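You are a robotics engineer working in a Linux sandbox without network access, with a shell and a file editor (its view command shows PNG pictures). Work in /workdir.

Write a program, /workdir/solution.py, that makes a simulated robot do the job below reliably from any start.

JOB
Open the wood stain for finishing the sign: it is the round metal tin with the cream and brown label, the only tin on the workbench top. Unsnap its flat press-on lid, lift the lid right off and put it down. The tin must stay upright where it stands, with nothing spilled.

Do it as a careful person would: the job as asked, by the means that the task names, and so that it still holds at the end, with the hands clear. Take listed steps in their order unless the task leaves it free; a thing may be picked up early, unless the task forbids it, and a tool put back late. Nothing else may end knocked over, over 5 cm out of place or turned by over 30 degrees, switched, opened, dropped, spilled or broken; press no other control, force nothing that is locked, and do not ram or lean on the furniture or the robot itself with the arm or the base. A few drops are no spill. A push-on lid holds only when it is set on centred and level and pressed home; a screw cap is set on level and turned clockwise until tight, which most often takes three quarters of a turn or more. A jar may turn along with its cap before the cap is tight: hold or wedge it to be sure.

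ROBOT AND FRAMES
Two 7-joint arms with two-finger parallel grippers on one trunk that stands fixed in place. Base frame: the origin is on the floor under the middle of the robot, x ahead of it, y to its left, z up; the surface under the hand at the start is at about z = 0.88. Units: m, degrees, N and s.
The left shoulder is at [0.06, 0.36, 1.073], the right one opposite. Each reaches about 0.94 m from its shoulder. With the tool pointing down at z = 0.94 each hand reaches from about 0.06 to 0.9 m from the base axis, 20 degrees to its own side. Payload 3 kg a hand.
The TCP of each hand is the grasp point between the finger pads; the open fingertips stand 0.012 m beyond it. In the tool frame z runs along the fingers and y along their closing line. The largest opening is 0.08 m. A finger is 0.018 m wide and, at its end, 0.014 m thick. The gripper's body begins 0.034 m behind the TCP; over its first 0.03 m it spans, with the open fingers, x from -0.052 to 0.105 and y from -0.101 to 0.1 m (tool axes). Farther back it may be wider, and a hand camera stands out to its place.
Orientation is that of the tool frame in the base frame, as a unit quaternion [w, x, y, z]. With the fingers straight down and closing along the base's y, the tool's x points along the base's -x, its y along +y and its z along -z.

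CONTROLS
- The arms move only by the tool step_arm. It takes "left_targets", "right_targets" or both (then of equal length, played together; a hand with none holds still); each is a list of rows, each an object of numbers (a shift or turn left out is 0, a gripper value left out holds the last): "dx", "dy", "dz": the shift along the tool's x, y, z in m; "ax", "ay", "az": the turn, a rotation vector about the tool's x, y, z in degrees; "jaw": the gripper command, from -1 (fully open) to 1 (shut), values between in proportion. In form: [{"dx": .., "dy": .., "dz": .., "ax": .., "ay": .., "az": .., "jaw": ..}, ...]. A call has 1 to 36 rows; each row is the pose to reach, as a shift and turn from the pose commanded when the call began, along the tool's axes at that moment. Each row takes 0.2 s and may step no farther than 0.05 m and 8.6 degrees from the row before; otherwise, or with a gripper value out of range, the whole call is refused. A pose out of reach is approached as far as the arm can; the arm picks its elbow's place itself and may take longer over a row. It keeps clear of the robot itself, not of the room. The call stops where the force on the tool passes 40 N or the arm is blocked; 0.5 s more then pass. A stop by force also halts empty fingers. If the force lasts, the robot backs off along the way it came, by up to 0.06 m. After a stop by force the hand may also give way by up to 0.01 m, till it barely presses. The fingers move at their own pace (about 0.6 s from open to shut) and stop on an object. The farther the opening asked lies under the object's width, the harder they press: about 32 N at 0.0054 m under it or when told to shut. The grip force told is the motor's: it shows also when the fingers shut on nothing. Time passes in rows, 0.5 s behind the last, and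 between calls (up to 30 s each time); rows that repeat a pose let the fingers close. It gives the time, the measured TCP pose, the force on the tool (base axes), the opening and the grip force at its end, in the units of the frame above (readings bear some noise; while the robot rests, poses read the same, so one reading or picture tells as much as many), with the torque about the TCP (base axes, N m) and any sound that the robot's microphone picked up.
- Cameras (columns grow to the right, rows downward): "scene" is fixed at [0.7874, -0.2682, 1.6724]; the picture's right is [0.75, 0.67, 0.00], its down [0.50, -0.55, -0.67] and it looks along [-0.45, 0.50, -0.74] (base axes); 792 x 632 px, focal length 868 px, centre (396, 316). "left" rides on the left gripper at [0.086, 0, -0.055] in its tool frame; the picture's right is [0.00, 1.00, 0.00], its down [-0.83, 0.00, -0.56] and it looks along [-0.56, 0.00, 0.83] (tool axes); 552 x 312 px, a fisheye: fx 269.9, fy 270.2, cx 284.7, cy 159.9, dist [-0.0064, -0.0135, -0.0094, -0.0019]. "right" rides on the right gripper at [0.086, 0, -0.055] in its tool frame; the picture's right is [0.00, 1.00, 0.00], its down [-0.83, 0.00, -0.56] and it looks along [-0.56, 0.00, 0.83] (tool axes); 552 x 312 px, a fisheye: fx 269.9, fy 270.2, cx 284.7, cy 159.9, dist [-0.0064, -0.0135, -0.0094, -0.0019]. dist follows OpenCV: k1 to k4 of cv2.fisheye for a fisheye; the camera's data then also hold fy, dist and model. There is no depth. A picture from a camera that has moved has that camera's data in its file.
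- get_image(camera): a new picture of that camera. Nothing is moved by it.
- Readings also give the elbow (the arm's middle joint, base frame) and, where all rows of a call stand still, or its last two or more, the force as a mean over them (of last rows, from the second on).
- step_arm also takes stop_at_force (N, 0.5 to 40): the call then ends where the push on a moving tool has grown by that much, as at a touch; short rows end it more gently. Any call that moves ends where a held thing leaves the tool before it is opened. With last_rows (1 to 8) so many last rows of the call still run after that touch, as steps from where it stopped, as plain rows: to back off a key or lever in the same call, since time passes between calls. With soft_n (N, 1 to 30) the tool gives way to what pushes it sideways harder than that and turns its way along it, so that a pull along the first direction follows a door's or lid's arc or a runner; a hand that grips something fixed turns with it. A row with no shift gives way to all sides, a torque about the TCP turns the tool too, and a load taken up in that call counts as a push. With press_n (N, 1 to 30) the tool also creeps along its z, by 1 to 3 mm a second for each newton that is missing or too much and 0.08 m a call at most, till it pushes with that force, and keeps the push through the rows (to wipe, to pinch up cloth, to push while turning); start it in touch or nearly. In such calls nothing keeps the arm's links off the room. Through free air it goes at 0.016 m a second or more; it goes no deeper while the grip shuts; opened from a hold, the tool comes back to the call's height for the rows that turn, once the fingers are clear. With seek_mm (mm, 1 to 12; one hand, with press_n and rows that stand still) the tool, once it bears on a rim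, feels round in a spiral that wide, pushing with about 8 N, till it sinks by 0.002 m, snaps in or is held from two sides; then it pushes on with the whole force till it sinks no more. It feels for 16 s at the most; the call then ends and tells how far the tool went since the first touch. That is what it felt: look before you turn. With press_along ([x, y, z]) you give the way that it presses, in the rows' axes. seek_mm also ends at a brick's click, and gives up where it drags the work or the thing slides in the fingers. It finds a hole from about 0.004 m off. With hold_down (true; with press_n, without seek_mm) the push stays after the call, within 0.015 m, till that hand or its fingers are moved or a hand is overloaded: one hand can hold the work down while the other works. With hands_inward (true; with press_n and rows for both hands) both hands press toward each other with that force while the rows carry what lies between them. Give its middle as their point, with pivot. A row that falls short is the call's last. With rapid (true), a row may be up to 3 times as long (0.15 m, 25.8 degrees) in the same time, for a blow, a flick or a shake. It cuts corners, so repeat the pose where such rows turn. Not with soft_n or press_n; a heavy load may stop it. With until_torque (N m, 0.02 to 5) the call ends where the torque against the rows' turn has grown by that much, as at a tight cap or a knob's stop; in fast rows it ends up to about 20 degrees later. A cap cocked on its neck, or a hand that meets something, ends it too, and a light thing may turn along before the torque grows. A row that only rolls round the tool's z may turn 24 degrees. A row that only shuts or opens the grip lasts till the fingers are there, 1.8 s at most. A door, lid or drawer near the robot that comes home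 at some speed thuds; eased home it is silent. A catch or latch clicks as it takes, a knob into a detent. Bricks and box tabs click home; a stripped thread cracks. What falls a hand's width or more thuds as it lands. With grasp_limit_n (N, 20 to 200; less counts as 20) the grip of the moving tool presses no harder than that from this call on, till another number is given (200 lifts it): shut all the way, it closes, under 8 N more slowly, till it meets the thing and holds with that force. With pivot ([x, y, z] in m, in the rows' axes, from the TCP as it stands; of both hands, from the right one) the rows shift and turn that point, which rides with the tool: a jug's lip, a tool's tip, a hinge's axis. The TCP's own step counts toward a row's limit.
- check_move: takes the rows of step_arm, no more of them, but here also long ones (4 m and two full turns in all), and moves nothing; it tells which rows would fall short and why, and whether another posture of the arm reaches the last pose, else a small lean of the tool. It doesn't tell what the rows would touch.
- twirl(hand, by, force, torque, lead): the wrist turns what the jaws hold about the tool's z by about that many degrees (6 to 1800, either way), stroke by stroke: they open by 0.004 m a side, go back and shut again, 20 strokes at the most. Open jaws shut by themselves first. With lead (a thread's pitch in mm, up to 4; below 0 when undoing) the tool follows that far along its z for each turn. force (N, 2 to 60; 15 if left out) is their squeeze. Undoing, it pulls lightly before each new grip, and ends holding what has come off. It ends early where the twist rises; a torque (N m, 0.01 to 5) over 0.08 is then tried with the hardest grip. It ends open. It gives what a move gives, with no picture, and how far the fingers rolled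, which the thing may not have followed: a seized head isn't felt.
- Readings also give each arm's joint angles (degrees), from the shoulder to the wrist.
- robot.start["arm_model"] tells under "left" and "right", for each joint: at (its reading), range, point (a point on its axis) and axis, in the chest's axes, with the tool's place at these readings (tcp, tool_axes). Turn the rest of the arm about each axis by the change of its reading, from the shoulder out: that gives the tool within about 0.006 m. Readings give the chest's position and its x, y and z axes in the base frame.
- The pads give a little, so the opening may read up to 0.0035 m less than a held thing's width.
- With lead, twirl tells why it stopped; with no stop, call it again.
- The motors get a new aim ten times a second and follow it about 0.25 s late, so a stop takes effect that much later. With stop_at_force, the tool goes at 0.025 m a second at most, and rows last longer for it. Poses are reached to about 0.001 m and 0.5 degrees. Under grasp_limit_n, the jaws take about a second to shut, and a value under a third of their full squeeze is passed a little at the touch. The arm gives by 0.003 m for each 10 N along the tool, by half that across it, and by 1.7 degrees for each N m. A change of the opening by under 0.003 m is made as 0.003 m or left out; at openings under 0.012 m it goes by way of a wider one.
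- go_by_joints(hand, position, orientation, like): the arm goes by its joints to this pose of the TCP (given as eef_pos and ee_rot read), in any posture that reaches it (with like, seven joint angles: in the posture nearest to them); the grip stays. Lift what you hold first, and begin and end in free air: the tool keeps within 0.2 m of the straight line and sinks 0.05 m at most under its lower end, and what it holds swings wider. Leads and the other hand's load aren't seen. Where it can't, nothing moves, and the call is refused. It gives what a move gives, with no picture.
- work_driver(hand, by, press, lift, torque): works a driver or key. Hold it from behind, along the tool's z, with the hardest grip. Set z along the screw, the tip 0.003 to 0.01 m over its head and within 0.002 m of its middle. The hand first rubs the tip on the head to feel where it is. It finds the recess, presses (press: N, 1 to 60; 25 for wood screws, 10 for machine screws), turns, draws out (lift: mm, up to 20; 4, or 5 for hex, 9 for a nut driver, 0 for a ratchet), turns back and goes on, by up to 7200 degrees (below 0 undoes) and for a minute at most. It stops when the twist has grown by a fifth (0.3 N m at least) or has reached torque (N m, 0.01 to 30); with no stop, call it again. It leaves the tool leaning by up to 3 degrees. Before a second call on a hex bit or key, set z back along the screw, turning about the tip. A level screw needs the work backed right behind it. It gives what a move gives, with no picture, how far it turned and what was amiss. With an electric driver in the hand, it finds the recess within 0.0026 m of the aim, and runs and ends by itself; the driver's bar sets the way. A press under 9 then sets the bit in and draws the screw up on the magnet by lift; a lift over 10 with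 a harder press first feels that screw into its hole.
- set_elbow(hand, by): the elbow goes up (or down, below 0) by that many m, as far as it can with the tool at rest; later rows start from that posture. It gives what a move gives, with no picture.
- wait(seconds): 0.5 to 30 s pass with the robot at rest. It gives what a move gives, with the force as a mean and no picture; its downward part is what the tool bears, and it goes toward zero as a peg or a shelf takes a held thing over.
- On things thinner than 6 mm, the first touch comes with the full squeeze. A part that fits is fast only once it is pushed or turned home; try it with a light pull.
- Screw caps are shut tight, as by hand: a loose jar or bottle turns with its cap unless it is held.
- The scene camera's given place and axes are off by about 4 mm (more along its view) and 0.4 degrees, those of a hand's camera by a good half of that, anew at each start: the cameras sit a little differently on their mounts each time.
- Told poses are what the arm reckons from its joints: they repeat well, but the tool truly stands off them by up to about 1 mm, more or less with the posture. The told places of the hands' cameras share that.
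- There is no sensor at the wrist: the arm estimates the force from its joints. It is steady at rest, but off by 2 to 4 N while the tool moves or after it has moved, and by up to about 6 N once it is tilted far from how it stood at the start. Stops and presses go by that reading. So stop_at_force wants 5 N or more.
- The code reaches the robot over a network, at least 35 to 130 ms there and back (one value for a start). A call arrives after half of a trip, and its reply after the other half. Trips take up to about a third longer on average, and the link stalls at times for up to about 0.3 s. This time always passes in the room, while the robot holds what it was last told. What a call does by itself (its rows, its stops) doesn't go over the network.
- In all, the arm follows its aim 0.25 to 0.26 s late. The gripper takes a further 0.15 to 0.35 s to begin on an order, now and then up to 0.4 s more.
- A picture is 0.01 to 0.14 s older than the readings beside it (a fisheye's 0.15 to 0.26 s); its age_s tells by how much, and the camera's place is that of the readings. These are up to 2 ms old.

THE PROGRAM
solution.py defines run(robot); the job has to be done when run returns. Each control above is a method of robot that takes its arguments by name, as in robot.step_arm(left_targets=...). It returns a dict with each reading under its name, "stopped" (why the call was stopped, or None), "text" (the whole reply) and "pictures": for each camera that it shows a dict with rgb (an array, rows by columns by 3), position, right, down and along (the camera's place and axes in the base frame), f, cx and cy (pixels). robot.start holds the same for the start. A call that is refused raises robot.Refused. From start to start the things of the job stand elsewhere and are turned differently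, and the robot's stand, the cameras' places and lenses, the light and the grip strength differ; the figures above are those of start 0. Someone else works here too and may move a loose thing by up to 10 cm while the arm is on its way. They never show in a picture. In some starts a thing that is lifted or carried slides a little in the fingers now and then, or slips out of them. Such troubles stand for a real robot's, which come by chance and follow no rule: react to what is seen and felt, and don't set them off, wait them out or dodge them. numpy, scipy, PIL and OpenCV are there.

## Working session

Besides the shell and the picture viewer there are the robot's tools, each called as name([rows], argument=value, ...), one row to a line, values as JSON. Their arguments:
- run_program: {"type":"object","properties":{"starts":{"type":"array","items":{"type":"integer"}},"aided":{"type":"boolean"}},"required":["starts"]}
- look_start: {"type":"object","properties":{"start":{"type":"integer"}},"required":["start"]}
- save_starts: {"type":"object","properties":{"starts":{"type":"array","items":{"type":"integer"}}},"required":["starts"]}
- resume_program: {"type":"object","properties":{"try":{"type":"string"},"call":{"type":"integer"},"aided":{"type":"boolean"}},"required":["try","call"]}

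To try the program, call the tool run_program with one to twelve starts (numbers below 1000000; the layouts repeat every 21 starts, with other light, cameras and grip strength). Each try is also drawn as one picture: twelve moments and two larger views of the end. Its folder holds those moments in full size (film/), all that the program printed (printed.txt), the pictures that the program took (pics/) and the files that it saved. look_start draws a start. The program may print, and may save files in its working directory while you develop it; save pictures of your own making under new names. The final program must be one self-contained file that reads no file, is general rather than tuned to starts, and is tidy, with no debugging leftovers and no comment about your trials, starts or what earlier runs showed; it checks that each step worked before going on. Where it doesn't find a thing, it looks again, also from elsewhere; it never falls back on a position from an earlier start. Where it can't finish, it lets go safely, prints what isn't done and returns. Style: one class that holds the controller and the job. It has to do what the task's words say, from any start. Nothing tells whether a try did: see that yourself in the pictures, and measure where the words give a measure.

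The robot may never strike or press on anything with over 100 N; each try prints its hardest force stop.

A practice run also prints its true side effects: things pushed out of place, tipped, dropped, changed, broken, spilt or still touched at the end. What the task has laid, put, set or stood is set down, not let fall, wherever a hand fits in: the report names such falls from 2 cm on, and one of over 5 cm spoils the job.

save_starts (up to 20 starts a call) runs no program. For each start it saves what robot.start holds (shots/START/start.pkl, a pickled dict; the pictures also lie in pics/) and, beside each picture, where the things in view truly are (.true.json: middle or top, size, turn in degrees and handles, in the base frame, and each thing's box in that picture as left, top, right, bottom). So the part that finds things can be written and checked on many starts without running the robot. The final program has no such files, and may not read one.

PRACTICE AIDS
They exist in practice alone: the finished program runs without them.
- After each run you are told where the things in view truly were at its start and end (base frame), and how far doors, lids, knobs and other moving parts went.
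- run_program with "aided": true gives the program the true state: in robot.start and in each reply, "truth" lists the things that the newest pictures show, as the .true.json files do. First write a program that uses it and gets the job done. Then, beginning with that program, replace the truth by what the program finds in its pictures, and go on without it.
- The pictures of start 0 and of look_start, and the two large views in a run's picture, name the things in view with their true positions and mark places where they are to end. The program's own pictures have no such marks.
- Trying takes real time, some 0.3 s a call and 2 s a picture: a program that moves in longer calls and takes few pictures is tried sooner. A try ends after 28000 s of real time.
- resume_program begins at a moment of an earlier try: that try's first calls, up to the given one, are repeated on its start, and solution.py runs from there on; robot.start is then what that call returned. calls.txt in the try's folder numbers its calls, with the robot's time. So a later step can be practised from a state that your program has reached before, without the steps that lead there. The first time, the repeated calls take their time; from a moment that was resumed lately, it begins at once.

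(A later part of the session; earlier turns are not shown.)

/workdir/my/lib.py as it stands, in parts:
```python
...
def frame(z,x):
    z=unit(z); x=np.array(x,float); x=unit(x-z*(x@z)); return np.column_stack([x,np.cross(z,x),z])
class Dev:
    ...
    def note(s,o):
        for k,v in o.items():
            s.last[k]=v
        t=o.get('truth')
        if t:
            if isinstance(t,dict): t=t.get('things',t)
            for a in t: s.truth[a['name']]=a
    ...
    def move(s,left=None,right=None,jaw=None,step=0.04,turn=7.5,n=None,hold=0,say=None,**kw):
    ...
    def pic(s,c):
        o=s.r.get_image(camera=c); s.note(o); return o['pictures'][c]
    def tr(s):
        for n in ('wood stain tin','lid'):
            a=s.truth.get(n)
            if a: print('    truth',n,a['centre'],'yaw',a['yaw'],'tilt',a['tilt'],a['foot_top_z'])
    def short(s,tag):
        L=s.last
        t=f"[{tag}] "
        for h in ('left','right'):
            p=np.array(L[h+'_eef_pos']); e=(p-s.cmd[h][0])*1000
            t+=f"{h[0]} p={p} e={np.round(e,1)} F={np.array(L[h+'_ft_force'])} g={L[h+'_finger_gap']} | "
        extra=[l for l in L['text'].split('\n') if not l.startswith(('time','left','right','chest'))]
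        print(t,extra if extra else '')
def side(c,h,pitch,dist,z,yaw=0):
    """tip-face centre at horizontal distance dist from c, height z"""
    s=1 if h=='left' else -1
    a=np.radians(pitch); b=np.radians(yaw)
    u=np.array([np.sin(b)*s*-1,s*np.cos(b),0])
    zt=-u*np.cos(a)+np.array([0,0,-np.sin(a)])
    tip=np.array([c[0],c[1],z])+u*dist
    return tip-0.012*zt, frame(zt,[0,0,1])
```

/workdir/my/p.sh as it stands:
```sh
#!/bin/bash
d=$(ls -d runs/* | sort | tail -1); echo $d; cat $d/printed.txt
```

```bash
cd /workdir; my/p.sh
```

```text
runs/006_start0
    truth wood stain tin [0.541, 0.048, 0.938] yaw -9.0 tilt 0 [0.88, 0.997]
    truth lid [0.541, 0.048, 0.999] yaw -9.0 tilt 0 [0.998, 1.001]
[free] l p=[0.541  0.1197 0.9605] e=[ 0.  -0.3  0.5] F=[-4.   1.6 -0.4] g=0.0306 | r p=[ 0.5405 -0.0246  0.96  ] e=[-0.5 -0.6  0. ] F=[-0.8  1.9  1.9] g=0.0302 |  
[free up] l p=[0.5413 0.1199 0.9703] e=[ 0.3 -0.1  0.3] F=[-4.5  2.3 -1.3] g=0.0306 | r p=[ 0.5404 -0.0244  0.9699] e=[-0.6 -0.4 -0.1] F=[0.4 1.1 0.6] g=0.0302 |  
[wall] l p=[0.5426 0.1099 0.97  ] e=[ 1.6 11.9  0. ] F=[-7.7 27.7  2.7] g=0.031 | r p=[ 0.5431 -0.0139  0.9695] e=[  2.1 -11.9  -0.5] F=[ -0.5 -25.1   5.2] g=0.0306 |  
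[0.972] l p=[0.5428 0.1099 0.97  ] e=[ 1.8 11.9 -2. ] F=[-7.2 27.3 -2.4] g=0.0308 | r p=[ 0.5433 -0.0139  0.9695] e=[  2.3 -11.9  -2.5] F=[  0.6 -24.2   0.6] g=0.0308 |  
[0.974] l p=[0.5428 0.1096 0.9708] e=[ 1.8 11.6 -3.2] F=[-5.6 27.  -5. ] g=0.0306 | r p=[ 0.5436 -0.0144  0.9703] e=[  2.6 -12.4  -3.7] F=[  1.6 -23.4  -2.4] g=0.0306 |  
[0.976] l p=[0.5429 0.1098 0.9729] e=[ 1.9 11.8 -3.1] F=[-5.6 25.9 -5.7] g=0.0308 | r p=[ 0.5439 -0.014   0.9724] e=[  2.9 -12.   -3.6] F=[  1.4 -23.1  -3.3] g=0.0306 |  
[0.978] l p=[0.5429 0.11   0.9753] e=[ 1.9 12.  -2.7] F=[-5.5 26.6 -5.6] g=0.0308 | r p=[ 0.544  -0.014   0.9748] e=[  3.  -12.   -3.2] F=[  2.2 -22.   -2.5] g=0.0306 |  
[0.98] l p=[0.5431 0.1097 0.9772] e=[ 2.1 11.7 -2.8] F=[-5.2 26.5 -5.1] g=0.0308 | r p=[ 0.5441 -0.0142  0.9768] e=[  3.1 -12.2  -3.2] F=[  1.3 -22.7  -1.8] g=0.0306 |  
[0.982] l p=[0.543  0.1095 0.979 ] e=[ 2.  11.5 -3. ] F=[-4.7 25.9 -5.6] g=0.0308 | r p=[ 0.5439 -0.0147  0.979 ] e=[  2.9 -12.7  -3. ] F=[  0.8 -22.7  -2. ] g=0.0306 |  
    truth wood stain tin [0.543, 0.048, 0.947] yaw -9.0 tilt 1 [0.888, 1.007]
    truth lid [0.544, 0.048, 1.008] yaw -9.0 tilt 1 [1.006, 1.011]
[down] l p=[0.5426 0.1101 0.9698] e=[ 1.6 12.1 -0.2] F=[-6.2 27.   3.1] g=0.0308 | r p=[ 0.5435 -0.0139  0.9698] e=[  2.5 -11.9  -0.2] F=[  0.5 -22.1   4.5] g=0.0308 |  
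[free] l p=[0.541  0.1197 0.9698] e=[ 0.  -0.3 -0.2] F=[-4.2  0.9 -0.4] g=0.0306 | r p=[ 0.5407 -0.0238  0.97  ] e=[-0.3  0.2  0. ] F=[0.6 1.7 2.1] g=0.0302 |  
[free] l p=[0.5409 0.1199 1.0066] e=[-0.1 -0.1  0.1] F=[-4.2  1.1 -1. ] g=0.0306 | r p=[ 0.5407 -0.0238  1.0061] e=[-0.3  0.2 -0.4] F=[-0.2  1.   1.4] g=0.0302 |  
[lid] l p=[0.543  0.1085 1.0061] e=[ 2.  10.5 -0.4] F=[-4.9 23.9  0. ] g=0.0319 | r p=[ 0.5432 -0.0128  1.0058] e=[  2.2 -10.8  -0.7] F=[  0.2 -20.8   2.5] g=0.0315 |  
[1.0075] l p=[0.5431 0.1085 1.0072] e=[ 2.1 10.5 -0.3] F=[-4.8 24.2 -0.4] g=0.0319 | r p=[ 0.5432 -0.0128  1.0063] e=[  2.2 -10.8  -1.2] F=[  0.1 -20.5   1.5] g=0.0315 |  
[1.0090] l p=[0.5433 0.1087 1.0082] e=[ 2.3 10.7 -0.8] F=[-4.9 24.  -0.8] g=0.0319 | r p=[ 0.5435 -0.0129  1.0072] e=[  2.5 -10.9  -1.8] F=[  0.  -20.3   1.7] g=0.0315 |  
[1.0105] l p=[0.5408 0.0975 1.011 ] e=[-0.2 -0.5  0.5] F=[-3.4  1.8  0.2] g=0.0306 | r p=[ 0.5405 -0.0017  1.0101] e=[-0.5  0.3 -0.4] F=[ 0.2 -0.6  0.3] g=0.0302 |  
[1.0120] l p=[0.5409 0.0977 1.012 ] e=[-0.1 -0.3 -0. ] F=[-3.6  2.7 -0.6] g=0.0306 | r p=[ 0.5406 -0.0021  1.0119] e=[-0.4 -0.1 -0.1] F=[-0.3 -0.1  0.3] g=0.0302 |  
[1.0135] l p=[0.5409 0.0977 1.0135] e=[-0.1 -0.3 -0. ] F=[-4.5  2.7 -0.3] g=0.0306 | r p=[ 0.5409 -0.0019  1.0131] e=[-0.1  0.1 -0.4] F=[-0.1  0.9  0.2] g=0.0302 |  
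[1.0150] l p=[0.5408 0.0977 1.0154] e=[-0.2 -0.3  0.4] F=[-4.2  2.  -0.8] g=0.0306 | r p=[ 0.5408 -0.002   1.015 ] e=[-0.2 -0.  -0. ] F=[ 0.   0.5 -0.3] g=0.0302 |  
[1.0165] l p=[0.541  0.0976 1.0163] e=[ 0.  -0.4 -0.2] F=[-4.1  1.6 -0.9] g=0.0306 | r p=[ 0.5407 -0.0022  1.0161] e=[-0.3 -0.2 -0.4] F=[ 0.2  0.1 -0.5] g=0.0302 |  
[1.0180] l p=[0.5409 0.0975 1.018 ] e=[-0.1 -0.5 -0. ] F=[-4.5  2.5 -1.1] g=0.0306 | r p=[ 0.541  -0.002   1.0176] e=[ 0.  -0.  -0.4] F=[ 0.4  0.5 -0.2] g=0.0302 |  
[1.0195] l p=[0.5408 0.0976 1.0198] e=[-0.2 -0.4  0.3] F=[-4.1  2.6 -0.5] g=0.0306 | r p=[ 0.5409 -0.0021  1.0195] e=[-0.1 -0.1 -0. ] F=[1.2 0.8 0.5] g=0.0302 |  
[1.0210] l p=[0.5409 0.0974 1.021 ] e=[-0.1 -0.6 -0. ] F=[-3.9  1.9 -1. ] g=0.0306 | r p=[ 0.5411 -0.0021  1.0206] e=[ 0.1 -0.1 -0.4] F=[1.  0.  1.1] g=0.0302 |  
[1.0225] l p=[0.5411 0.0977 1.0226] e=[ 0.1 -0.3  0.1] F=[-4.1  2.3 -1. ] g=0.0306 | r p=[ 0.5411 -0.0019  1.022 ] e=[ 0.1  0.1 -0.5] F=[ 1.3 -0.8  1.2] g=0.0302 |  
[1.0240] l p=[0.541  0.0975 1.0244] e=[ 0.  -0.5  0.4] F=[-4.   2.3 -1.6] g=0.0306 | r p=[ 0.5413 -0.002   1.0241] e=[ 0.3 -0.   0.1] F=[ 0.1 -0.6 -0.6] g=0.0302 |  
    truth wood stain tin [0.542, 0.055, 0.938] yaw -13.0 tilt 0 [0.88, 0.997]
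    truth lid [0.542, 0.055, 0.999] yaw -13.0 tilt 0 [0.998, 1.001]
```

```bash
cd /workdir; cat > my/e5.py <<'E'
def run(robot):
    d=Dev(robot); d.tr()
    c=np.array(d.truth['lid']['centre'])
    def both(P,dist,z,**kw): return d.move(left=side(c,'left',P,dist,z),right=side(c,'right',P,dist,z),**kw)
    both(0,0.13,1.12,jaw=0.25)
    both(0,0.07,1.02)
    both(0,0.06,1.0065,hold=2); d.short('free')
    both(0,0.036,1.0065,n=12,hold=2); d.short('lid')
    both(0,0.036,1.004,hold=2); d.short('down')
    both(0,0.036,1.002,hold=2); d.short('down')
    both(0,0.036,1.0065,hold=2); d.short('back')
    both(0,0.036,1.0165); d.short('fast up')
    robot.wait(seconds=0.5)
    d.pic('left'); d.tr();d.short('after')
E
cat my/lib.py my/e5.py > solution.py
```

```text
(no output)
```

run_program(starts=[0,1,2], aided=true)

```text
start 0: the program ran to its end; ended at 15 s after 10 calls; force stops 0; side effects: none; picture: runs/007_start0/film.png
truly, at the start (base frame, m): wood stain tin middle [0.541, 0.048, 0.938], turned -9.0 degrees; lid middle [0.541, 0.048, 0.999], turned -9.0 degrees; pencil middle [0.57, -0.15, 0.884], turned -78.0 degrees; index card middle [0.63, -0.39, 0.881], turned -86.0 degrees; double-sided sign middle [0.683, 0.401, 0.886], turned -88.0 degrees; rubber stamp middle [0.77, -0.39, 0.919], turned -90.0 degrees; paint brush middle [0.72, 0.039, 0.888], turned -95.0 degrees
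truly, at the end (base frame, m): wood stain tin middle [0.544, 0.05, 0.938], turned -11.0 degrees; lid middle [0.544, 0.05, 0.999], turned -11.0 degrees; paint brush middle [0.72, 0.039, 0.888], turned -95.0 degrees; stirring rod middle [0.8, 0.039, 0.883], turned -85.0 degrees; double-sided sign middle [0.683, 0.401, 0.886], turned -88.0 degrees; paper cup middle [0.95, -0.021, 0.936], turned 0.0 degrees
    truth wood stain tin [0.541, 0.048, 0.938] yaw -9.0 tilt 0 [0.88, 0.997]
    truth lid [0.541, 0.048, 0.999] yaw -9.0 tilt 0 [0.998, 1.001]
[free] l p=[0.541  0.1199 1.0065] e=[ 0.  -0.1  0. ] F=[-3.3  2.   0.2] g=0.0306 | r p=[ 0.5403 -0.0241  1.0062] e=[-0.7 -0.1 -0.3] F=[-0.1 -1.2  3.3] g=0.0302 |  
[lid] l p=[0.5435 0.1087 1.0059] e=[ 2.5 12.7 -0.6] F=[-5.9 27.4  0.5] g=0.0319 | r p=[ 0.5441 -0.0125  1.0056] e=[  3.1 -12.5  -0.9] F=[ -0.1 -24.    1.4] g=0.0317 |  
[down] l p=[0.5436 0.1087 1.0058] e=[ 2.6 12.7  1.8] F=[-7.8 28.6  8.1] g=0.0325 | r p=[ 0.5441 -0.0124  1.0055] e=[  3.1 -12.4   1.5] F=[ -0.3 -26.4   8.2] g=0.0319 |  
[down] l p=[0.5435 0.1087 1.0058] e=[ 2.5 12.7  3.8] F=[-7.2 30.3 13. ] g=0.0323 | r p=[ 0.5442 -0.0124  1.0055] e=[  3.2 -12.4   3.5] F=[ -1.  -27.2  13. ] g=0.0319 |  
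[back] l p=[0.5434 0.1087 1.0059] e=[ 2.4 12.7 -0.6] F=[-6.  29.1  0.6] g=0.0321 | r p=[ 0.5441 -0.0124  1.0056] e=[  3.1 -12.4  -0.9] F=[  0.  -25.3   2. ] g=0.0319 |  
[fast up] l p=[0.5411 0.0949 1.0168] e=[ 0.1 -1.1  0.3] F=[-3.5  3.3 -0.6] g=0.0306 | r p=[0.5409 0.0013 1.0161] e=[-0.1  1.3 -0.4] F=[-0.5  1.   1.1] g=0.0302 |  
    truth wood stain tin [0.544, 0.05, 0.938] yaw -11.0 tilt 0 [0.88, 0.997]
    truth lid [0.544, 0.05, 0.999] yaw -11.0 tilt 0 [0.998, 1.001]
[after] l p=[0.5411 0.0949 1.0168] e=[ 0.1 -1.1  0.3] F=[-3.5  3.3 -0.6] g=0.0306 | r p=[0.5409 0.0013 1.0161] e=[-0.1  1.3 -0.4] F=[-0.5  1.   1.1] g=0.0302 |  ['taken']

start 1: the program ran to its end; ended at 16 s after 10 calls; force stops 0; side effects: none; picture: runs/007_start1/film.png
truly, at the start (base frame, m): wood stain tin middle [0.527, -0.036, 0.938], turned 175.0 degrees; lid middle [0.527, -0.036, 0.999], turned 175.0 degrees; index card middle [0.63, -0.44, 0.881], turned -86.0 degrees; pencil middle [0.57, -0.2, 0.884], turned -78.0 degrees; rubber stamp middle [0.77, -0.44, 0.919], turned -90.0 degrees; double-sided sign middle [0.683, 0.315, 0.886], turned -88.0 degrees; paint brush middle [0.72, -0.047, 0.888], turned -95.0 degrees; steel parts dish middle [0.66, -0.64, 0.901], turned 0.0 degrees; stirring rod middle [0.8, -0.047, 0.883], turned -85.0 degrees
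truly, at the end (base frame, m): wood stain tin middle [0.531, -0.036, 0.938], turned 180.0 degrees; lid middle [0.531, -0.036, 0.999], turned 180.0 degrees; pencil middle [0.57, -0.2, 0.884], turned -78.0 degrees; paint brush middle [0.72, -0.047, 0.888], turned -95.0 degrees; stirring rod middle [0.8, -0.047, 0.883], turned -85.0 degrees; double-sided sign middle [0.683, 0.315, 0.886], turned -88.0 degrees; paper cup middle [0.95, -0.107, 0.936], turned 0.0 degrees; rubber stamp middle [0.77, -0.44, 0.919], turned -90.0 degrees
    truth wood stain tin [0.527, -0.036, 0.938] yaw 175.0 tilt 0 [0.88, 0.997]
    truth lid [0.527, -0.036, 0.999] yaw 175.0 tilt 0 [0.998, 1.001]
[free] l p=[0.5267 0.0359 1.006 ] e=[-0.3 -0.1 -0.5] F=[ 0.1 -2.6  0.3] g=0.0306 | r p=[ 0.5272 -0.1082  1.0061] e=[ 0.2 -0.2 -0.4] F=[0.2 0.6 4.2] g=0.0306 |  
[lid] l p=[0.53   0.0247 1.0062] e=[ 3.  12.7 -0.3] F=[-1.8 20.9  3.4] g=0.031 | r p=[ 0.5295 -0.0969  1.0056] e=[  2.5 -12.9  -0.9] F=[ -0.9 -24.1   3.6] g=0.0312 |  
[down] l p=[0.5301 0.0248 1.0061] e=[ 3.1 12.8  2.1] F=[-2.1 21.5  7.7] g=0.031 | r p=[ 0.5298 -0.0969  1.0054] e=[  2.8 -12.9   1.4] F=[ -1.4 -25.7  10.9] g=0.0312 |  
[down] l p=[0.5301 0.0248 1.0061] e=[ 3.1 12.8  4.1] F=[-2.4 22.  12.2] g=0.0312 | r p=[ 0.5299 -0.0969  1.0054] e=[  2.9 -12.9   3.4] F=[ -1.8 -26.2  15.9] g=0.0312 |  
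[back] l p=[0.5301 0.0247 1.0062] e=[ 3.1 12.7 -0.3] F=[-2.1 20.5  3.4] g=0.031 | r p=[ 0.5298 -0.0969  1.0055] e=[  2.8 -12.9  -1. ] F=[ -1.5 -24.9   4.2] g=0.0312 |  
[fast up] l p=[0.5268 0.0119 1.0165] e=[-0.2 -0.1  0. ] F=[-0.2 -3.2 -2.3] g=0.0306 | r p=[ 0.527  -0.083   1.0162] e=[ 0.   1.  -0.3] F=[0.4 0.8 3.1] g=0.0306 |  
    truth wood stain tin [0.531, -0.036, 0.938] yaw 180.0 tilt 0 [0.88, 0.997]
    truth lid [0.531, -0.036, 0.999] yaw 180.0 tilt 0 [0.998, 1.001]
[after] l p=[0.5268 0.0119 1.0165] e=[-0.2 -0.1  0. ] F=[-0.2 -3.2 -2.3] g=0.0306 | r p=[ 0.527  -0.083   1.0162] e=[ 0.   1.  -0.3] F=[0.4 0.8 3.1] g=0.0306 |  ['taken']

start 2: the program ran to its end; ended at 15 s after 10 calls; force stops 0; side effects: none; picture: runs/007_start2/film.png
truly, at the start (base frame, m): wood stain tin middle [0.527, 0.08, 0.938], turned 99.0 degrees; lid middle [0.527, 0.08, 0.999], turned 99.0 degrees; double-sided sign middle [0.683, 0.277, 0.886], turned -88.0 degrees; vice jaw middle [0.485, 0.62, 0.95], slid to -0.0 (shut 0.0, open 0.08); pencil middle [0.57, -0.2, 0.884], turned -78.0 degrees; vice screw bar middle [0.41, 0.62, 0.926], turned to -0.0 degrees (shut 0.0, open 200.0); paint brush middle [0.72, -0.085, 0.888], turned -95.0 degrees; stirring rod middle [0.8, -0.085, 0.883], turned -85.0 degrees
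truly, at the end (base frame, m): wood stain tin middle [0.53, 0.082, 0.938], turned 101.0 degrees; lid middle [0.53, 0.082, 0.999], turned 101.0 degrees; double-sided sign middle [0.683, 0.277, 0.886], turned -88.0 degrees; paint brush middle [0.72, -0.085, 0.888], turned -95.0 degrees; stirring rod middle [0.8, -0.085, 0.883], turned -85.0 degrees
truly, parts that move: vice jaw slides from 0 (shut) to 80 (open) mm: -0 at the start, -0 to -0 on the way, -0 at the end; vice screw bar turns from 0 (shut) to 200 (open) degrees: -0 at the start, -0 to -0 on the way, -0 at the end
    truth wood stain tin [0.527, 0.08, 0.938] yaw 99.0 tilt 0 [0.88, 0.997]
    truth lid [0.527, 0.08, 0.999] yaw 99.0 tilt 0 [0.998, 1.001]
[free] l p=[0.527  0.1518 1.0065] e=[ 0.  -0.2  0. ] F=[-2.1 -3.6  5.9] g=0.0299 | r p=[0.5276 0.0078 1.0061] e=[ 0.6 -0.2 -0.4] F=[-0.2  0.   2.3] g=0.0304 |  
[lid] l p=[0.5292 0.1407 1.0057] e=[ 2.2 12.7 -0.8] F=[-3.3 21.7  5.7] g=0.0312 | r p=[0.5301 0.0191 1.006 ] e=[  3.1 -12.9  -0.5] F=[ -3.4 -26.1   2.3] g=0.0317 |  
[down] l p=[0.5293 0.1407 1.0056] e=[ 2.3 12.7  1.6] F=[-4.1 22.9 12.9] g=0.0315 | r p=[0.5303 0.0191 1.0059] e=[  3.3 -12.9   1.9] F=[ -5.  -27.6   8.5] g=0.032 |  
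[down] l p=[0.5293 0.1407 1.0055] e=[ 2.3 12.7  3.5] F=[-4.7 23.2 18.4] g=0.0315 | r p=[0.5304 0.0191 1.0058] e=[  3.4 -12.9   3.8] F=[ -5.6 -28.3  12.7] g=0.032 |  
[back] l p=[0.5294 0.1407 1.0057] e=[ 2.4 12.7 -0.8] F=[-3.3 21.8  5.7] g=0.0312 | r p=[0.5305 0.0191 1.0059] e=[  3.5 -12.9  -0.6] F=[ -3.4 -27.2   1.7] g=0.032 |  
[fast up] l p=[0.5276 0.1272 1.0165] e=[ 0.6 -0.8  0. ] F=[-1.5 -4.   5.3] g=0.0299 | r p=[0.5272 0.032  1.0159] e=[ 0.2  0.  -0.6] F=[-0.4 -1.4  0.1] g=0.0304 |  
    truth wood stain tin [0.53, 0.082, 0.938] yaw 101.0 tilt 0 [0.88, 0.997]
    truth lid [0.53, 0.082, 0.999] yaw 101.0 tilt 0 [0.998, 1.001]
[after] l p=[0.5276 0.1272 1.0165] e=[ 0.6 -0.8  0. ] F=[-1.5 -4.   5.3] g=0.0299 | r p=[0.5272 0.032  1.0159] e=[ 0.2  0.  -0.6] F=[-0.4 -1.4  0.1] g=0.0304 |  ['taken']
```

```bash
cd /workdir; cat > my/e6.py <<'E'
def run(robot):
    d=Dev(robot); d.tr()
    c=np.array(d.truth['lid']['centre'])
    R=frame([0,0,-1],[-1,0,0])
    def go(dx,dy,z,**kw): return d.move(right=(np.array([c[0]+dx,c[1]+dy,z]),R),**kw)
    def sh(t):
        L=d.last; p=np.array(L['right_eef_pos']); print(t,p,np.round((p-d.cmd['right'][0])*1000,1),L['right_ft_force'],L['right_ft_torque'],[l for l in L['text'].split('\n') if not l.startswith(('time','left','right','chest'))])
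    go(0,0,1.1,jaw=1.0); go(0,0,1.02,hold=2); sh('free')
    go(0,0.004,1.02,hold=2); sh('free +y');go(0,0.0,1.02,hold=2); sh('free -y')
    go(0,0,1.006,n=7,hold=2); sh('press')
    for y in (0.002,0.004,0.006,0.008,0.01,0.015,0.02):
        go(0,y,1.006); sh(f'y={y}')
        d.note(robot.wait(seconds=2)); sh('   wait')
    d.pic('scene'); d.tr()
    go(0,0.0,1.006); sh(f'fast back')
    d.pic('scene'); d.tr()
    go(0,0,1.05)
    # support of the fingertip at several pitches
    for P in (90,75,60,45,30,15):
        c=np.array(d.truth['lid']['centre'])
        d.move(right=side(c,'right',P,0.0,1.025),hold=2); sh('  free')
        d.move(right=side(c,'right',P,0.0,1.001+0.0085*np.cos(np.radians(P))-0.004),n=8,hold=2); sh(f'P={P}')
        d.move(right=side(c,'right',P,0.0,1.025))
    d.pic('scene'); d.tr()
E
cat my/lib.py my/e6.py > solution.py
```

```text
(no output)
```

run_program(starts=[0], aided=true)

```text
start 0: the program ran to its end; ended at 65 s after 42 calls; force stops 0; side effects: none; picture: runs/008_start0/film.png
truly, at the start (base frame, m): wood stain tin middle [0.541, 0.048, 0.938], turned -9.0 degrees; lid middle [0.541, 0.048, 0.999], turned -9.0 degrees; pencil middle [0.57, -0.15, 0.884], turned -78.0 degrees; index card middle [0.63, -0.39, 0.881], turned -86.0 degrees; double-sided sign middle [0.683, 0.401, 0.886], turned -88.0 degrees; rubber stamp middle [0.77, -0.39, 0.919], turned -90.0 degrees; paint brush middle [0.72, 0.039, 0.888], turned -95.0 degrees
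truly, at the end (base frame, m): wood stain tin middle [0.54, 0.049, 0.938], turned -9.0 degrees; lid middle [0.54, 0.049, 0.999], turned -9.0 degrees; paint brush middle [0.72, 0.039, 0.888], turned -95.0 degrees; pencil middle [0.57, -0.15, 0.884], turned -78.0 degrees; stirring rod middle [0.8, 0.039, 0.883], turned -85.0 degrees; double-sided sign middle [0.683, 0.401, 0.886], turned -88.0 degrees
.6  7.1] [-1.5, -6.9, 11.1] [-0.14, -0.14, 0.02] []
y=0.006 [0.5421 0.0527 1.0134] [ 1.1 -1.3  7.4] [-1.0, -7.0, 10.9] [-0.03, -0.08, 0.02] []
   wait [0.542  0.0528 1.0133] [ 1.  -1.2  7.3] [-0.1, -7.4, 11.0] [-0.02, -0.08, 0.03] []
y=0.008 [0.5423 0.0541 1.0128] [ 1.3 -1.9  6.8] [-0.5, -8.0, 10.1] [-0.04, -0.04, 0.06] []
   wait [0.5423 0.0541 1.0128] [ 1.3 -1.9  6.8] [-0.5, -7.7, 9.8] [-0.04, -0.02, 0.05] []
y=0.01 [0.5422 0.0563 1.0132] [ 1.2 -1.7  7.2] [-2.3, -6.5, 9.8] [-0.2, -0.09, -0.01] []
   wait [0.5422 0.0563 1.0131] [ 1.2 -1.7  7.1] [-1.7, -6.0, 9.5] [-0.18, -0.08, 0.0] []
y=0.015 [0.5421 0.0614 1.0131] [ 1.1 -1.6  7.1] [-1.2, -6.4, 12.1] [-0.24, -0.16, 0.04] []
   wait [0.542  0.0614 1.0131] [ 1.  -1.6  7.1] [-0.8, -5.6, 12.4] [-0.23, -0.15, 0.02] []
y=0.02 [0.5424 0.0661 1.0129] [ 1.4 -1.9  6.9] [-0.7, -8.0, 13.3] [-0.06, 0.28, -0.03] []
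   wait [0.5423 0.0664 1.0128] [ 1.3 -1.6  6.8] [0.5, -7.5, 10.1] [-0.05, 0.14, -0.01] []
    truth wood stain tin [0.543, 0.063, 0.939] yaw -10.0 tilt 0 [0.88, 0.997]
    truth lid [0.543, 0.063, 0.999] yaw -10.0 tilt 0 [0.998, 1.001]
fast back [0.54   0.0517 1.013 ] [-1.   3.7  7. ] [1.1, 7.1, 8.2] [0.02, 0.11, 0.06] []
    truth wood stain tin [0.541, 0.05, 0.938] yaw -9.0 tilt 0 [0.88, 0.997]
    truth lid [0.541, 0.05, 0.999] yaw -9.0 tilt 0 [0.998, 1.001]
  free [0.5402 0.0493 1.0369] [ 0.2  0.3 -0.1] [0.3, 0.3, -2.4] [-0.28, -0.02, -0.06] []
P=90 [0.5397 0.0488 1.013 ] [-0.3 -0.2  4. ] [-1.3, -2.4, 9.8] [-0.11, 0.0, 0.03] []
  free [0.5396 0.046  1.0365] [-0.4  0.1 -0.1] [0.6, 0.5, -1.2] [-0.06, 0.07, 0.06] []
P=75 [0.5397 0.0462 1.0148] [-0.3  0.3  4. ] [-1.3, 0.4, 9.1] [-0.27, 0.04, 0.08] []
  free [0.5399 0.0433 1.0359] [-0.1  0.3  0.5] [1.3, 1.0, -2.0] [0.02, 0.04, 0.07] []
P=60 [0.5402 0.0427 1.016 ] [ 0.2 -0.3  4.4] [1.2, 0.7, 8.0] [-0.19, 0.06, 0.23] []
  free [0.5403 0.0401 1.0335] [ 0.3 -0.4  0. ] [1.6, 0.4, 1.4] [-0.07, 0.1, 0.33] []
P=45 [0.54   0.0408 1.0153] [0.  0.3 3.8] [-1.5, -1.2, 10.5] [0.03, -0.08, 0.28] []
  free [0.5399 0.038  1.0309] [-0.1 -0.6 -0.1] [0.0, 2.9, 0.0] [0.09, -0.1, 0.17] []
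P=30 [0.5401 0.0386 1.0145] [ 0.1 -0.   4.1] [0.4, 0.5, 11.3] [-0.03, 0.02, 0.33] []
  free [0.5395 0.0369 1.0277] [-0.5 -0.5 -0.4] [0.2, 0.8, 1.9] [-0.01, -0.09, 0.27] []
P=15 [0.5402 0.0373 1.0123] [ 0.2 -0.1  4. ] [-0.2, -0.1, 8.9] [0.12, 0.01, 0.26] []
    truth wood stain tin [0.54, 0.049, 0.938] yaw -9.0 tilt 0 [0.88, 0.997]
    truth lid [0.54, 0.049, 0.999] yaw -9.0 tilt 0 [0.998, 1.001]
```

```bash
cd /workdir; my/p.sh
```

```text
runs/008_start0
    truth wood stain tin [0.541, 0.048, 0.938] yaw -9.0 tilt 0 [0.88, 0.997]
    truth lid [0.541, 0.048, 0.999] yaw -9.0 tilt 0 [0.998, 1.001]
free [0.5406 0.0482 1.0197] [-0.4  0.2 -0.3] [0.1, -0.7, -1.3] [0.05, -0.04, 0.01] []
free +y [0.5407 0.0518 1.0201] [-0.3 -0.2  0.1] [0.0, -0.3, -1.8] [-0.13, -0.15, -0.02] []
free -y [0.5403 0.0482 1.0198] [-0.7  0.2 -0.2] [1.0, 2.0, -1.8] [-0.4, 0.02, 0.03] []
press [0.541 0.048 1.013] [0. 0. 7.] [-1.7, -2.7, 11.0] [-0.14, -0.01, 0.08] []
y=0.002 [0.5412 0.0485 1.013 ] [ 0.2 -1.5  7. ] [-1.3, -7.3, 12.1] [-0.08, -0.01, 0.09] []
   wait [0.5411 0.0484 1.0129] [ 0.1 -1.6  6.9] [-0.9, -6.9, 11.7] [-0.07, 0.0, 0.08] []
y=0.004 [0.5416 0.0503 1.0131] [ 0.6 -1.7  7.1] [-1.6, -7.3, 11.3] [-0.14, -0.15, 0.02] []
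   wait [0.5416 0.0504 1.0131] [ 0.6 -1.6  7.1] [-1.5, -6.9, 11.1] [-0.14, -0.14, 0.02] []
y=0.006 [0.5421 0.0527 1.0134] [ 1.1 -1.3  7.4] [-1.0, -7.0, 10.9] [-0.03, -0.08, 0.02] []
   wait [0.542  0.0528 1.0133] [ 1.  -1.2  7.3] [-0.1, -7.4, 11.0] [-0.02, -0.08, 0.03] []
y=0.008 [0.5423 0.0541 1.0128] [ 1.3 -1.9  6.8] [-0.5, -8.0, 10.1] [-0.04, -0.04, 0.06] []
   wait [0.5423 0.0541 1.0128] [ 1.3 -1.9  6.8] [-0.5, -7.7, 9.8] [-0.04, -0.02, 0.05] []
y=0.01 [0.5422 0.0563 1.0132] [ 1.2 -1.7  7.2] [-2.3, -6.5, 9.8] [-0.2, -0.09, -0.01] []
   wait [0.5422 0.0563 1.0131] [ 1.2 -1.7  7.1] [-1.7, -6.0, 9.5] [-0.18, -0.08, 0.0] []
y=0.015 [0.5421 0.0614 1.0131] [ 1.1 -1.6  7.1] [-1.2, -6.4, 12.1] [-0.24, -0.16, 0.04] []
   wait [0.542  0.0614 1.0131] [ 1.  -1.6  7.1] [-0.8, -5.6, 12.4] [-0.23, -0.15, 0.02] []
y=0.02 [0.5424 0.0661 1.0129] [ 1.4 -1.9  6.9] [-0.7, -8.0, 13.3] [-0.06, 0.28, -0.03] []
   wait [0.5423 0.0664 1.0128] [ 1.3 -1.6  6.8] [0.5, -7.5, 10.1] [-0.05, 0.14, -0.01] []
    truth wood stain tin [0.543, 0.063, 0.939] yaw -10.0 tilt 0 [0.88, 0.997]
    truth lid [0.543, 0.063, 0.999] yaw -10.0 tilt 0 [0.998, 1.001]
fast back [0.54   0.0517 1.013 ] [-1.   3.7  7. ] [1.1, 7.1, 8.2] [0.02, 0.11, 0.06] []
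    truth wood stain tin [0.541, 0.05, 0.938] yaw -9.0 tilt 0 [0.88, 0.997]
    truth lid [0.541, 0.05, 0.999] yaw -9.0 tilt 0 [0.998, 1.001]
  free [0.5402 0.0493 1.0369] [ 0.2  0.3 -0.1] [0.3, 0.3, -2.4] [-0.28, -0.02, -0.06] []
P=90 [0.5397 0.0488 1.013 ] [-0.3 -0.2  4. ] [-1.3, -2.4, 9.8] [-0.11, 0.0, 0.03] []
  free [0.5396 0.046  1.0365] [-0.4  0.1 -0.1] [0.6, 0.5, -1.2] [-0.06, 0.07, 0.06] []
P=75 [0.5397 0.0462 1.0148] [-0.3  0.3  4. ] [-1.3, 0.4, 9.1] [-0.27, 0.04, 0.08] []
  free [0.5399 0.0433 1.0359] [-0.1  0.3  0.5] [1.3, 1.0, -2.0] [0.02, 0.04, 0.07] []
P=60 [0.5402 0.0427 1.016 ] [ 0.2 -0.3  4.4] [1.2, 0.7, 8.0] [-0.19, 0.06, 0.23] []
  free [0.5403 0.0401 1.0335] [ 0.3 -0.4  0. ] [1.6, 0.4, 1.4] [-0.07, 0.1, 0.33] []
P=45 [0.54   0.0408 1.0153] [0.  0.3 3.8] [-1.5, -1.2, 10.5] [0.03, -0.08, 0.28] []
  free [0.5399 0.038  1.0309] [-0.1 -0.6 -0.1] [0.0, 2.9, 0.0] [0.09, -0.1, 0.17] []
P=30 [0.5401 0.0386 1.0145] [ 0.1 -0.   4.1] [0.4, 0.5, 11.3] [-0.03, 0.02, 0.33] []
  free [0.5395 0.0369 1.0277] [-0.5 -0.5 -0.4] [0.2, 0.8, 1.9] [-0.01, -0.09, 0.27] []
P=15 [0.5402 0.0373 1.0123] [ 0.2 -0.1  4. ] [-0.2, -0.1, 8.9] [0.12, 0.01, 0.26] []
    truth wood stain tin [0.54, 0.049, 0.938] yaw -9.0 tilt 0 [0.88, 0.997]
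    truth lid [0.54, 0.049, 0.999] yaw -9.0 tilt 0 [0.998, 1.001]
```

```bash
cd /workdir; cat > my/e7.py <<'E'
def run(robot):
    d=Dev(robot); d.tr()
    c=np.array(d.truth['lid']['centre'])
    def both(P,dist,z,yaw=0,**kw): return d.move(left=side(c,'left',P,dist,z,yaw),right=side(c,'right',P,dist,z,yaw),**kw)
    both(0,0.13,1.12,jaw=1)
    both(0,0.07,1.02)
    both(0,0.06,1.008,hold=2); d.short('free')
    both(0,0.040,1.008,n=12,hold=2); d.short('lid'); d.pic('left'); d.tr()
    for z in (1.007,1.006,1.005,1.004,1.005,1.006,1.007,1.008,1.009):
        both(0,0.040,z,hold=2); d.short(f'{z}')
    d.pic('left'); d.tr()
    both(0,0.040,1.007,yaw=8,n=5,hold=2); d.short('yaw'); d.pic('left'); d.tr()
    both(0,0.06,1.007,yaw=8,n=5,hold=2)
    c=np.array(d.truth['lid']['centre'])
    for P,z in ((12,0.997),(-10,1.007)):
        both(P,0.06,z,hold=2); d.short(f'free P={P}')
        both(P,0.040,z,n=12,hold=2); d.short('lid'); d.pic('left'); d.tr()
        for dz in (-0.002,0,0.002,0.004,0.006,0.008):
            both(P,0.040,z+dz,hold=2); d.short(f'{z+dz:.4f}')
        d.pic('left'); d.tr()
        both(P,0.06,z+dz,hold=2)
        c=np.array(d.truth['lid']['centre'])
E
sed -i 's/u=np.array(\[np.sin(b)\*s\*-1,s\*np.cos(b),0\])/u=s*np.array([-np.sin(b),np.cos(b),0])/' my/lib.py
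cat my/lib.py my/e7.py > solution.py
```

```text
(no output)
```

run_program(starts=[0], aided=true)

```text
start 0: the program ran to its end; ended at 51 s after 40 calls; force stops 0; side effects: none; picture: runs/009_start0/film.png
truly, at the start (base frame, m): wood stain tin middle [0.541, 0.048, 0.938], turned -9.0 degrees; lid middle [0.541, 0.048, 0.999], turned -9.0 degrees; pencil middle [0.57, -0.15, 0.884], turned -78.0 degrees; index card middle [0.63, -0.39, 0.881], turned -86.0 degrees; double-sided sign middle [0.683, 0.401, 0.886], turned -88.0 degrees; rubber stamp middle [0.77, -0.39, 0.919], turned -90.0 degrees; paint brush middle [0.72, 0.039, 0.888], turned -95.0 degrees
truly, at the end (base frame, m): wood stain tin middle [0.537, 0.045, 0.938], turned -7.0 degrees; lid middle [0.537, 0.045, 0.999], turned -8.0 degrees; paint brush middle [0.72, 0.039, 0.888], turned -95.0 degrees; stirring rod middle [0.8, 0.039, 0.883], turned -85.0 degrees; double-sided sign middle [0.683, 0.401, 0.886], turned -88.0 degrees; paper cup middle [0.95, -0.021, 0.936], turned 0.0 degrees; rubber stamp middle [0.77, -0.39, 0.919], turned -90.0 degrees; glue bottle middle [0.98, 0.17, 0.967], turned -90.0 degrees
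| r p=[ 0.5453 -0.0156  1.001 ] e=[  4.3 -11.9   1.5] F=[  1.3 -22.9   6.1] g=0.0 |  
[0.9990] l p=[0.5437 0.1114 1.0032] e=[ 2.7 11.7  1.7] F=[-2.8 24.9  3.8] g=0.0 | r p=[ 0.5445 -0.0154  1.0029] e=[  3.5 -11.7   1.4] F=[  1.7 -21.1   4.1] g=0.0 |  
[1.0010] l p=[0.5439 0.1109 1.0047] e=[ 2.9 11.2  1.2] F=[-3.4 24.8  4.3] g=0.0 | r p=[ 0.5449 -0.0151  1.0042] e=[  3.9 -11.4   0.7] F=[  0.7 -19.7   4.4] g=0.0 |  
[1.0030] l p=[0.5439 0.1104 1.0069] e=[ 2.9 10.7  1.4] F=[-3.6 23.6  4.1] g=0.0 | r p=[ 0.5445 -0.0146  1.0065] e=[  3.5 -10.9   1. ] F=[  0.8 -20.    4. ] g=0.0 |  
[1.0050] l p=[0.543  0.1095 1.0096] e=[2.  9.8 2.1] F=[-4.  21.5  3.4] g=0.0 | r p=[ 0.5443 -0.014   1.0084] e=[  3.3 -10.3   0.9] F=[  1.4 -20.    3.9] g=0.0 |  
    truth wood stain tin [0.541, 0.048, 0.938] yaw -6.0 tilt 0 [0.88, 0.997]
    truth lid [0.541, 0.048, 0.999] yaw -8.0 tilt 0 [0.998, 1.001]
[free P=-10] l p=[0.5409 0.1193 1.0056] e=[-0.1 -0.5  0.7] F=[-3.9  2.6 -0.7] g=0.0 | r p=[ 0.5408 -0.0244  1.0048] e=[-0.2 -0.6 -0.1] F=[1.4 1.5 2.3] g=0.0 |  
[lid] l p=[0.5442 0.1128 1.0059] e=[ 3.2 13.   1. ] F=[-4.  29.2  3.7] g=0.0 | r p=[ 0.5436 -0.0162  1.0053] e=[  2.6 -12.4   0.4] F=[ -3.9 -26.9   7.6] g=0.0 |  
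    truth wood stain tin [0.544, 0.049, 0.938] yaw -6.0 tilt 0 [0.88, 0.997]
    truth lid [0.544, 0.049, 0.999] yaw -8.0 tilt 0 [0.998, 1.001]
[1.0050] l p=[0.5443 0.1128 1.0058] e=[ 3.3 13.   2.9] F=[-5.7 29.7  9.2] g=0.0 | r p=[ 0.5436 -0.0162  1.0052] e=[  2.6 -12.4   2.3] F=[ -3.4 -26.7  11.5] g=0.0 |  
[1.0070] l p=[0.5443 0.1128 1.0059] e=[ 3.3 13.   1. ] F=[-5.3 29.3  4.3] g=0.0 | r p=[ 0.5436 -0.0162  1.0052] e=[  2.6 -12.4   0.3] F=[ -2.8 -25.8   7.3] g=0.0 |  
[1.0090] l p=[0.5446 0.1128 1.0056] e=[ 3.6 13.  -1.3] F=[-3.8 27.6 -1.5] g=0.0 | r p=[ 0.5438 -0.0162  1.0052] e=[  2.8 -12.4  -1.7] F=[ -2.1 -24.7   3. ] g=0.0 |  
[1.0110] l p=[0.5447 0.1126 1.007 ] e=[ 3.7 12.8 -1.9] F=[-2.6 27.8 -4. ] g=0.0 | r p=[ 0.5441 -0.0165  1.0052] e=[  3.1 -12.7  -3.7] F=[ -0.8 -25.3  -1.1] g=0.0 |  
[1.0130] l p=[0.5445 0.1128 1.0082] e=[ 3.5 13.  -2.7] F=[-3.2 27.2 -4.6] g=0.0 | r p=[ 0.5438 -0.0162  1.0072] e=[  2.8 -12.4  -3.7] F=[ -1.4 -23.8  -2.5] g=0.0 |  
[1.0150] l p=[0.5445 0.1126 1.0102] e=[ 3.5 12.8 -2.7] F=[-2.4 28.4 -5.3] g=0.0 | r p=[ 0.5441 -0.0163  1.0094] e=[  3.1 -12.5  -3.5] F=[ -0.6 -25.4  -2.3] g=0.0 |  
    truth wood stain tin [0.544, 0.048, 0.943] yaw -6.0 tilt 0 [0.884, 1.002]
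    truth lid [0.544, 0.048, 1.004] yaw -8.0 tilt 0 [1.002, 1.006]
```

```bash
cd /workdir; my/p.sh
```

```text
runs/009_start0
    truth wood stain tin [0.541, 0.048, 0.938] yaw -9.0 tilt 0 [0.88, 0.997]
    truth lid [0.541, 0.048, 0.999] yaw -9.0 tilt 0 [0.998, 1.001]
[free] l p=[0.5411 0.12   1.008 ] e=[0.1 0.  0. ] F=[-3.3  1.9  0.3] g=0.0 | r p=[ 0.5406 -0.0241  1.0076] e=[-0.4 -0.1 -0.4] F=[-0.2 -1.2  3. ] g=0.0 |  
[lid] l p=[0.5434 0.1112 1.0067] e=[ 2.4 11.2 -1.3] F=[-4.8 24.3 -0.6] g=0.0 | r p=[ 0.5442 -0.0154  1.0065] e=[  3.2 -11.4  -1.5] F=[  1.6 -20.5   2.4] g=0.0 |  
    truth wood stain tin [0.541, 0.048, 0.938] yaw -10.0 tilt 0 [0.88, 0.997]
    truth lid [0.541, 0.048, 0.999] yaw -10.0 tilt 0 [0.998, 1.001]
[1.007] l p=[0.5433 0.1112 1.0067] e=[ 2.3 11.2 -0.3] F=[-4.7 24.5 -0.7] g=0.0 | r p=[ 0.544  -0.0154  1.0058] e=[  3.  -11.4  -1.2] F=[  1.3 -20.9   3.2] g=0.0 |  
[1.006] l p=[0.5431 0.1112 1.0062] e=[ 2.1 11.2  0.2] F=[-3.7 24.5  1.6] g=0.0 | r p=[ 0.5439 -0.0154  1.0058] e=[  2.9 -11.4  -0.2] F=[  1.3 -21.5   4.6] g=0.0 |  
[1.005] l p=[0.5438 0.111  1.006 ] e=[ 2.8 11.   1. ] F=[-3.4 24.5  3.6] g=0.0 | r p=[ 0.5441 -0.0154  1.0058] e=[  3.1 -11.4   0.8] F=[  1.2 -21.8   6.8] g=0.0 |  
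[1.004] l p=[0.5431 0.1113 1.0059] e=[ 2.1 11.3  1.9] F=[-3.3 24.9  6.6] g=0.0 | r p=[ 0.5444 -0.0154  1.0057] e=[  3.4 -11.4   1.7] F=[  1.2 -22.1   9. ] g=0.0 |  
[1.005] l p=[0.5438 0.1112 1.0059] e=[ 2.8 11.2  0.9] F=[-3.9 25.   4.1] g=0.0 | r p=[ 0.5445 -0.0154  1.0057] e=[  3.5 -11.4   0.7] F=[  1.1 -21.9   6.7] g=0.0 |  
[1.006] l p=[0.5431 0.1111 1.0061] e=[ 2.1 11.1  0.1] F=[-3.6 25.3  1.1] g=0.0 | r p=[ 0.5446 -0.0153  1.0059] e=[  3.6 -11.3  -0.1] F=[  1.2 -21.5   4.5] g=0.0 |  
[1.007] l p=[0.5436 0.1111 1.0061] e=[ 2.6 11.1 -0.9] F=[-4.2 25.1 -1.5] g=0.0 | r p=[ 0.5446 -0.0153  1.0059] e=[  3.6 -11.3  -1.1] F=[  1.2 -21.3   2.4] g=0.0 |  
[1.008] l p=[0.5433 0.1111 1.0069] e=[ 2.3 11.1 -1.1] F=[-3.5 25.7 -2.5] g=0.0 | r p=[ 0.5448 -0.0155  1.0064] e=[  3.8 -11.5  -1.6] F=[  1.5 -21.6   1.8] g=0.0 |  
[1.009] l p=[0.5432 0.1108 1.0079] e=[ 2.2 10.8 -1.1] F=[-3.2 25.4 -1.6] g=0.0 | r p=[ 0.5443 -0.0155  1.0073] e=[  3.3 -11.5  -1.7] F=[  0.9 -21.4   1.4] g=0.0 |  
    truth wood stain tin [0.541, 0.048, 0.938] yaw -10.0 tilt 0 [0.88, 0.997]
    truth lid [0.541, 0.048, 0.999] yaw -10.0 tilt 0 [0.998, 1.001]
[yaw] l p=[0.5353 0.1108 1.006 ] e=[ 1.5 11.3 -1. ] F=[-5.9 24.3 -0.3] g=0.0 | r p=[ 0.5523 -0.0147  1.0057] e=[  4.1 -11.2  -1.3] F=[  1.3 -21.5   1.6] g=0.0 |  
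    truth wood stain tin [0.541, 0.048, 0.938] yaw -4.0 tilt 0 [0.88, 0.997]
    truth lid [0.541, 0.048, 0.999] yaw -4.0 tilt 0 [0.998, 1.001]
[free P=12] l p=[0.5405 0.1195 1.0002] e=[-0.5 -0.2  0.7] F=[-4.4  1.8 -0.2] g=0.0 | r p=[ 0.5404 -0.0235  0.9999] e=[-0.6  0.2  0.4] F=[0.  2.  2.4] g=0.0 |  
[lid] l p=[0.5441 0.1119 1.0014] e=[ 3.1 12.2  1.9] F=[-4.3 25.4  5.2] g=0.0 | r p=[ 0.5451 -0.0156  1.0007] e=[  4.1 -11.9   1.2] F=[  0.9 -23.2   7.3] g=0.0 |  
    truth wood stain tin [0.541, 0.048, 0.938] yaw -6.0 tilt 0 [0.88, 0.997]
    truth lid [0.541, 0.048, 0.999] yaw -6.0 tilt 0 [0.998, 1.001]
[0.9950] l p=[0.5438 0.112  1.    ] e=[ 2.8 12.3  2.5] F=[-3.6 26.2  5.1] g=0.0 | r p=[ 0.5453 -0.016   0.9994] e=[  4.3 -12.3   1.9] F=[  1.4 -23.3   7. ] g=0.0 |  
[0.9970] l p=[0.5434 0.1116 1.0015] e=[ 2.4 11.9  2. ] F=[-2.5 25.5  4.4] g=0.0 | r p=[ 0.5453 -0.0156  1.001 ] e=[  4.3 -11.9   1.5] F=[  1.3 -22.9   6.1] g=0.0 |  
[0.9990] l p=[0.5437 0.1114 1.0032] e=[ 2.7 11.7  1.7] F=[-2.8 24.9  3.8] g=0.0 | r p=[ 0.5445 -0.0154  1.0029] e=[  3.5 -11.7   1.4] F=[  1.7 -21.1   4.1] g=0.0 |  
[1.0010] l p=[0.5439 0.1109 1.0047] e=[ 2.9 11.2  1.2] F=[-3.4 24.8  4.3] g=0.0 | r p=[ 0.5449 -0.0151  1.0042] e=[  3.9 -11.4   0.7] F=[  0.7 -19.7   4.4] g=0.0 |  
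[1.0030] l p=[0.5439 0.1104 1.0069] e=[ 2.9 10.7  1.4] F=[-3.6 23.6  4.1] g=0.0 | r p=[ 0.5445 -0.0146  1.0065] e=[  3.5 -10.9   1. ] F=[  0.8 -20.    4. ] g=0.0 |  
[1.0050] l p=[0.543  0.1095 1.0096] e=[2.  9.8 2.1] F=[-4.  21.5  3.4] g=0.0 | r p=[ 0.5443 -0.014   1.0084] e=[  3.3 -10.3   0.9] F=[  1.4 -20.    3.9] g=0.0 |  
    truth wood stain tin [0.541, 0.048, 0.938] yaw -6.0 tilt 0 [0.88, 0.997]
    truth lid [0.541, 0.048, 0.999] yaw -8.0 tilt 0 [0.998, 1.001]
[free P=-10] l p=[0.5409 0.1193 1.0056] e=[-0.1 -0.5  0.7] F=[-3.9  2.6 -0.7] g=0.0 | r p=[ 0.5408 -0.0244  1.0048] e=[-0.2 -0.6 -0.1] F=[1.4 1.5 2.3] g=0.0 |  
[lid] l p=[0.5442 0.1128 1.0059] e=[ 3.2 13.   1. ] F=[-4.  29.2  3.7] g=0.0 | r p=[ 0.5436 -0.0162  1.0053] e=[  2.6 -12.4   0.4] F=[ -3.9 -26.9   7.6] g=0.0 |  
    truth wood stain tin [0.544, 0.049, 0.938] yaw -6.0 tilt 0 [0.88, 0.997]
    truth lid [0.544, 0.049, 0.999] yaw -8.0 tilt 0 [0.998, 1.001]
[1.0050] l p=[0.5443 0.1128 1.0058] e=[ 3.3 13.   2.9] F=[-5.7 29.7  9.2] g=0.0 | r p=[ 0.5436 -0.0162  1.0052] e=[  2.6 -12.4   2.3] F=[ -3.4 -26.7  11.5] g=0.0 |  
[1.0070] l p=[0.5443 0.1128 1.0059] e=[ 3.3 13.   1. ] F=[-5.3 29.3  4.3] g=0.0 | r p=[ 0.5436 -0.0162  1.0052] e=[  2.6 -12.4   0.3] F=[ -2.8 -25.8   7.3] g=0.0 |  
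[1.0090] l p=[0.5446 0.1128 1.0056] e=[ 3.6 13.  -1.3] F=[-3.8 27.6 -1.5] g=0.0 | r p=[ 0.5438 -0.0162  1.0052] e=[  2.8 -12.4  -1.7] F=[ -2.1 -24.7   3. ] g=0.0 |  
[1.0110] l p=[0.5447 0.1126 1.007 ] e=[ 3.7 12.8 -1.9] F=[-2.6 27.8 -4. ] g=0.0 | r p=[ 0.5441 -0.0165  1.0052] e=[  3.1 -12.7  -3.7] F=[ -0.8 -25.3  -1.1] g=0.0 |  
[1.0130] l p=[0.5445 0.1128 1.0082] e=[ 3.5 13.  -2.7] F=[-3.2 27.2 -4.6] g=0.0 | r p=[ 0.5438 -0.0162  1.0072] e=[  2.8 -12.4  -3.7] F=[ -1.4 -23.8  -2.5] g=0.0 |  
[1.0150] l p=[0.5445 0.1126 1.0102] e=[ 3.5 12.8 -2.7] F=[-2.4 28.4 -5.3] g=0.0 | r p=[ 0.5441 -0.0163  1.0094] e=[  3.1 -12.5  -3.5] F=[ -0.6 -25.4  -2.3] g=0.0 |  
    truth wood stain tin [0.544, 0.048, 0.943] yaw -6.0 tilt 0 [0.884, 1.002]
    truth lid [0.544, 0.048, 1.004] yaw -8.0 tilt 0 [1.002, 1.006]
```

```bash
cd /workdir; cat > my/e8.py <<'E'
def run(robot):
    d=Dev(robot); d.tr()
    c=np.array(d.truth['lid']['centre'])
    def both(P,dist,z,yaw=0,**kw): return d.move(left=side(c,'left',P,dist,z,yaw),right=side(c,'right',P,dist,z,yaw),**kw)
    both(0,0.13,1.12,jaw=-1)
    both(0,0.07,1.02)
    both(0,0.05,1.0072,hold=2); d.short('free')
    both(0,0.020,1.0072,n=15,hold=2); d.short('lid'); d.pic('left'); d.tr()
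    for z in np.arange(1.008,1.02,0.001):
        both(0,0.020,z,hold=2); d.short(f'{z:.3f}')
    d.pic('left'); d.tr()
E
cat my/lib.py my/e8.py > solution.py
```

```text
(no output)
```

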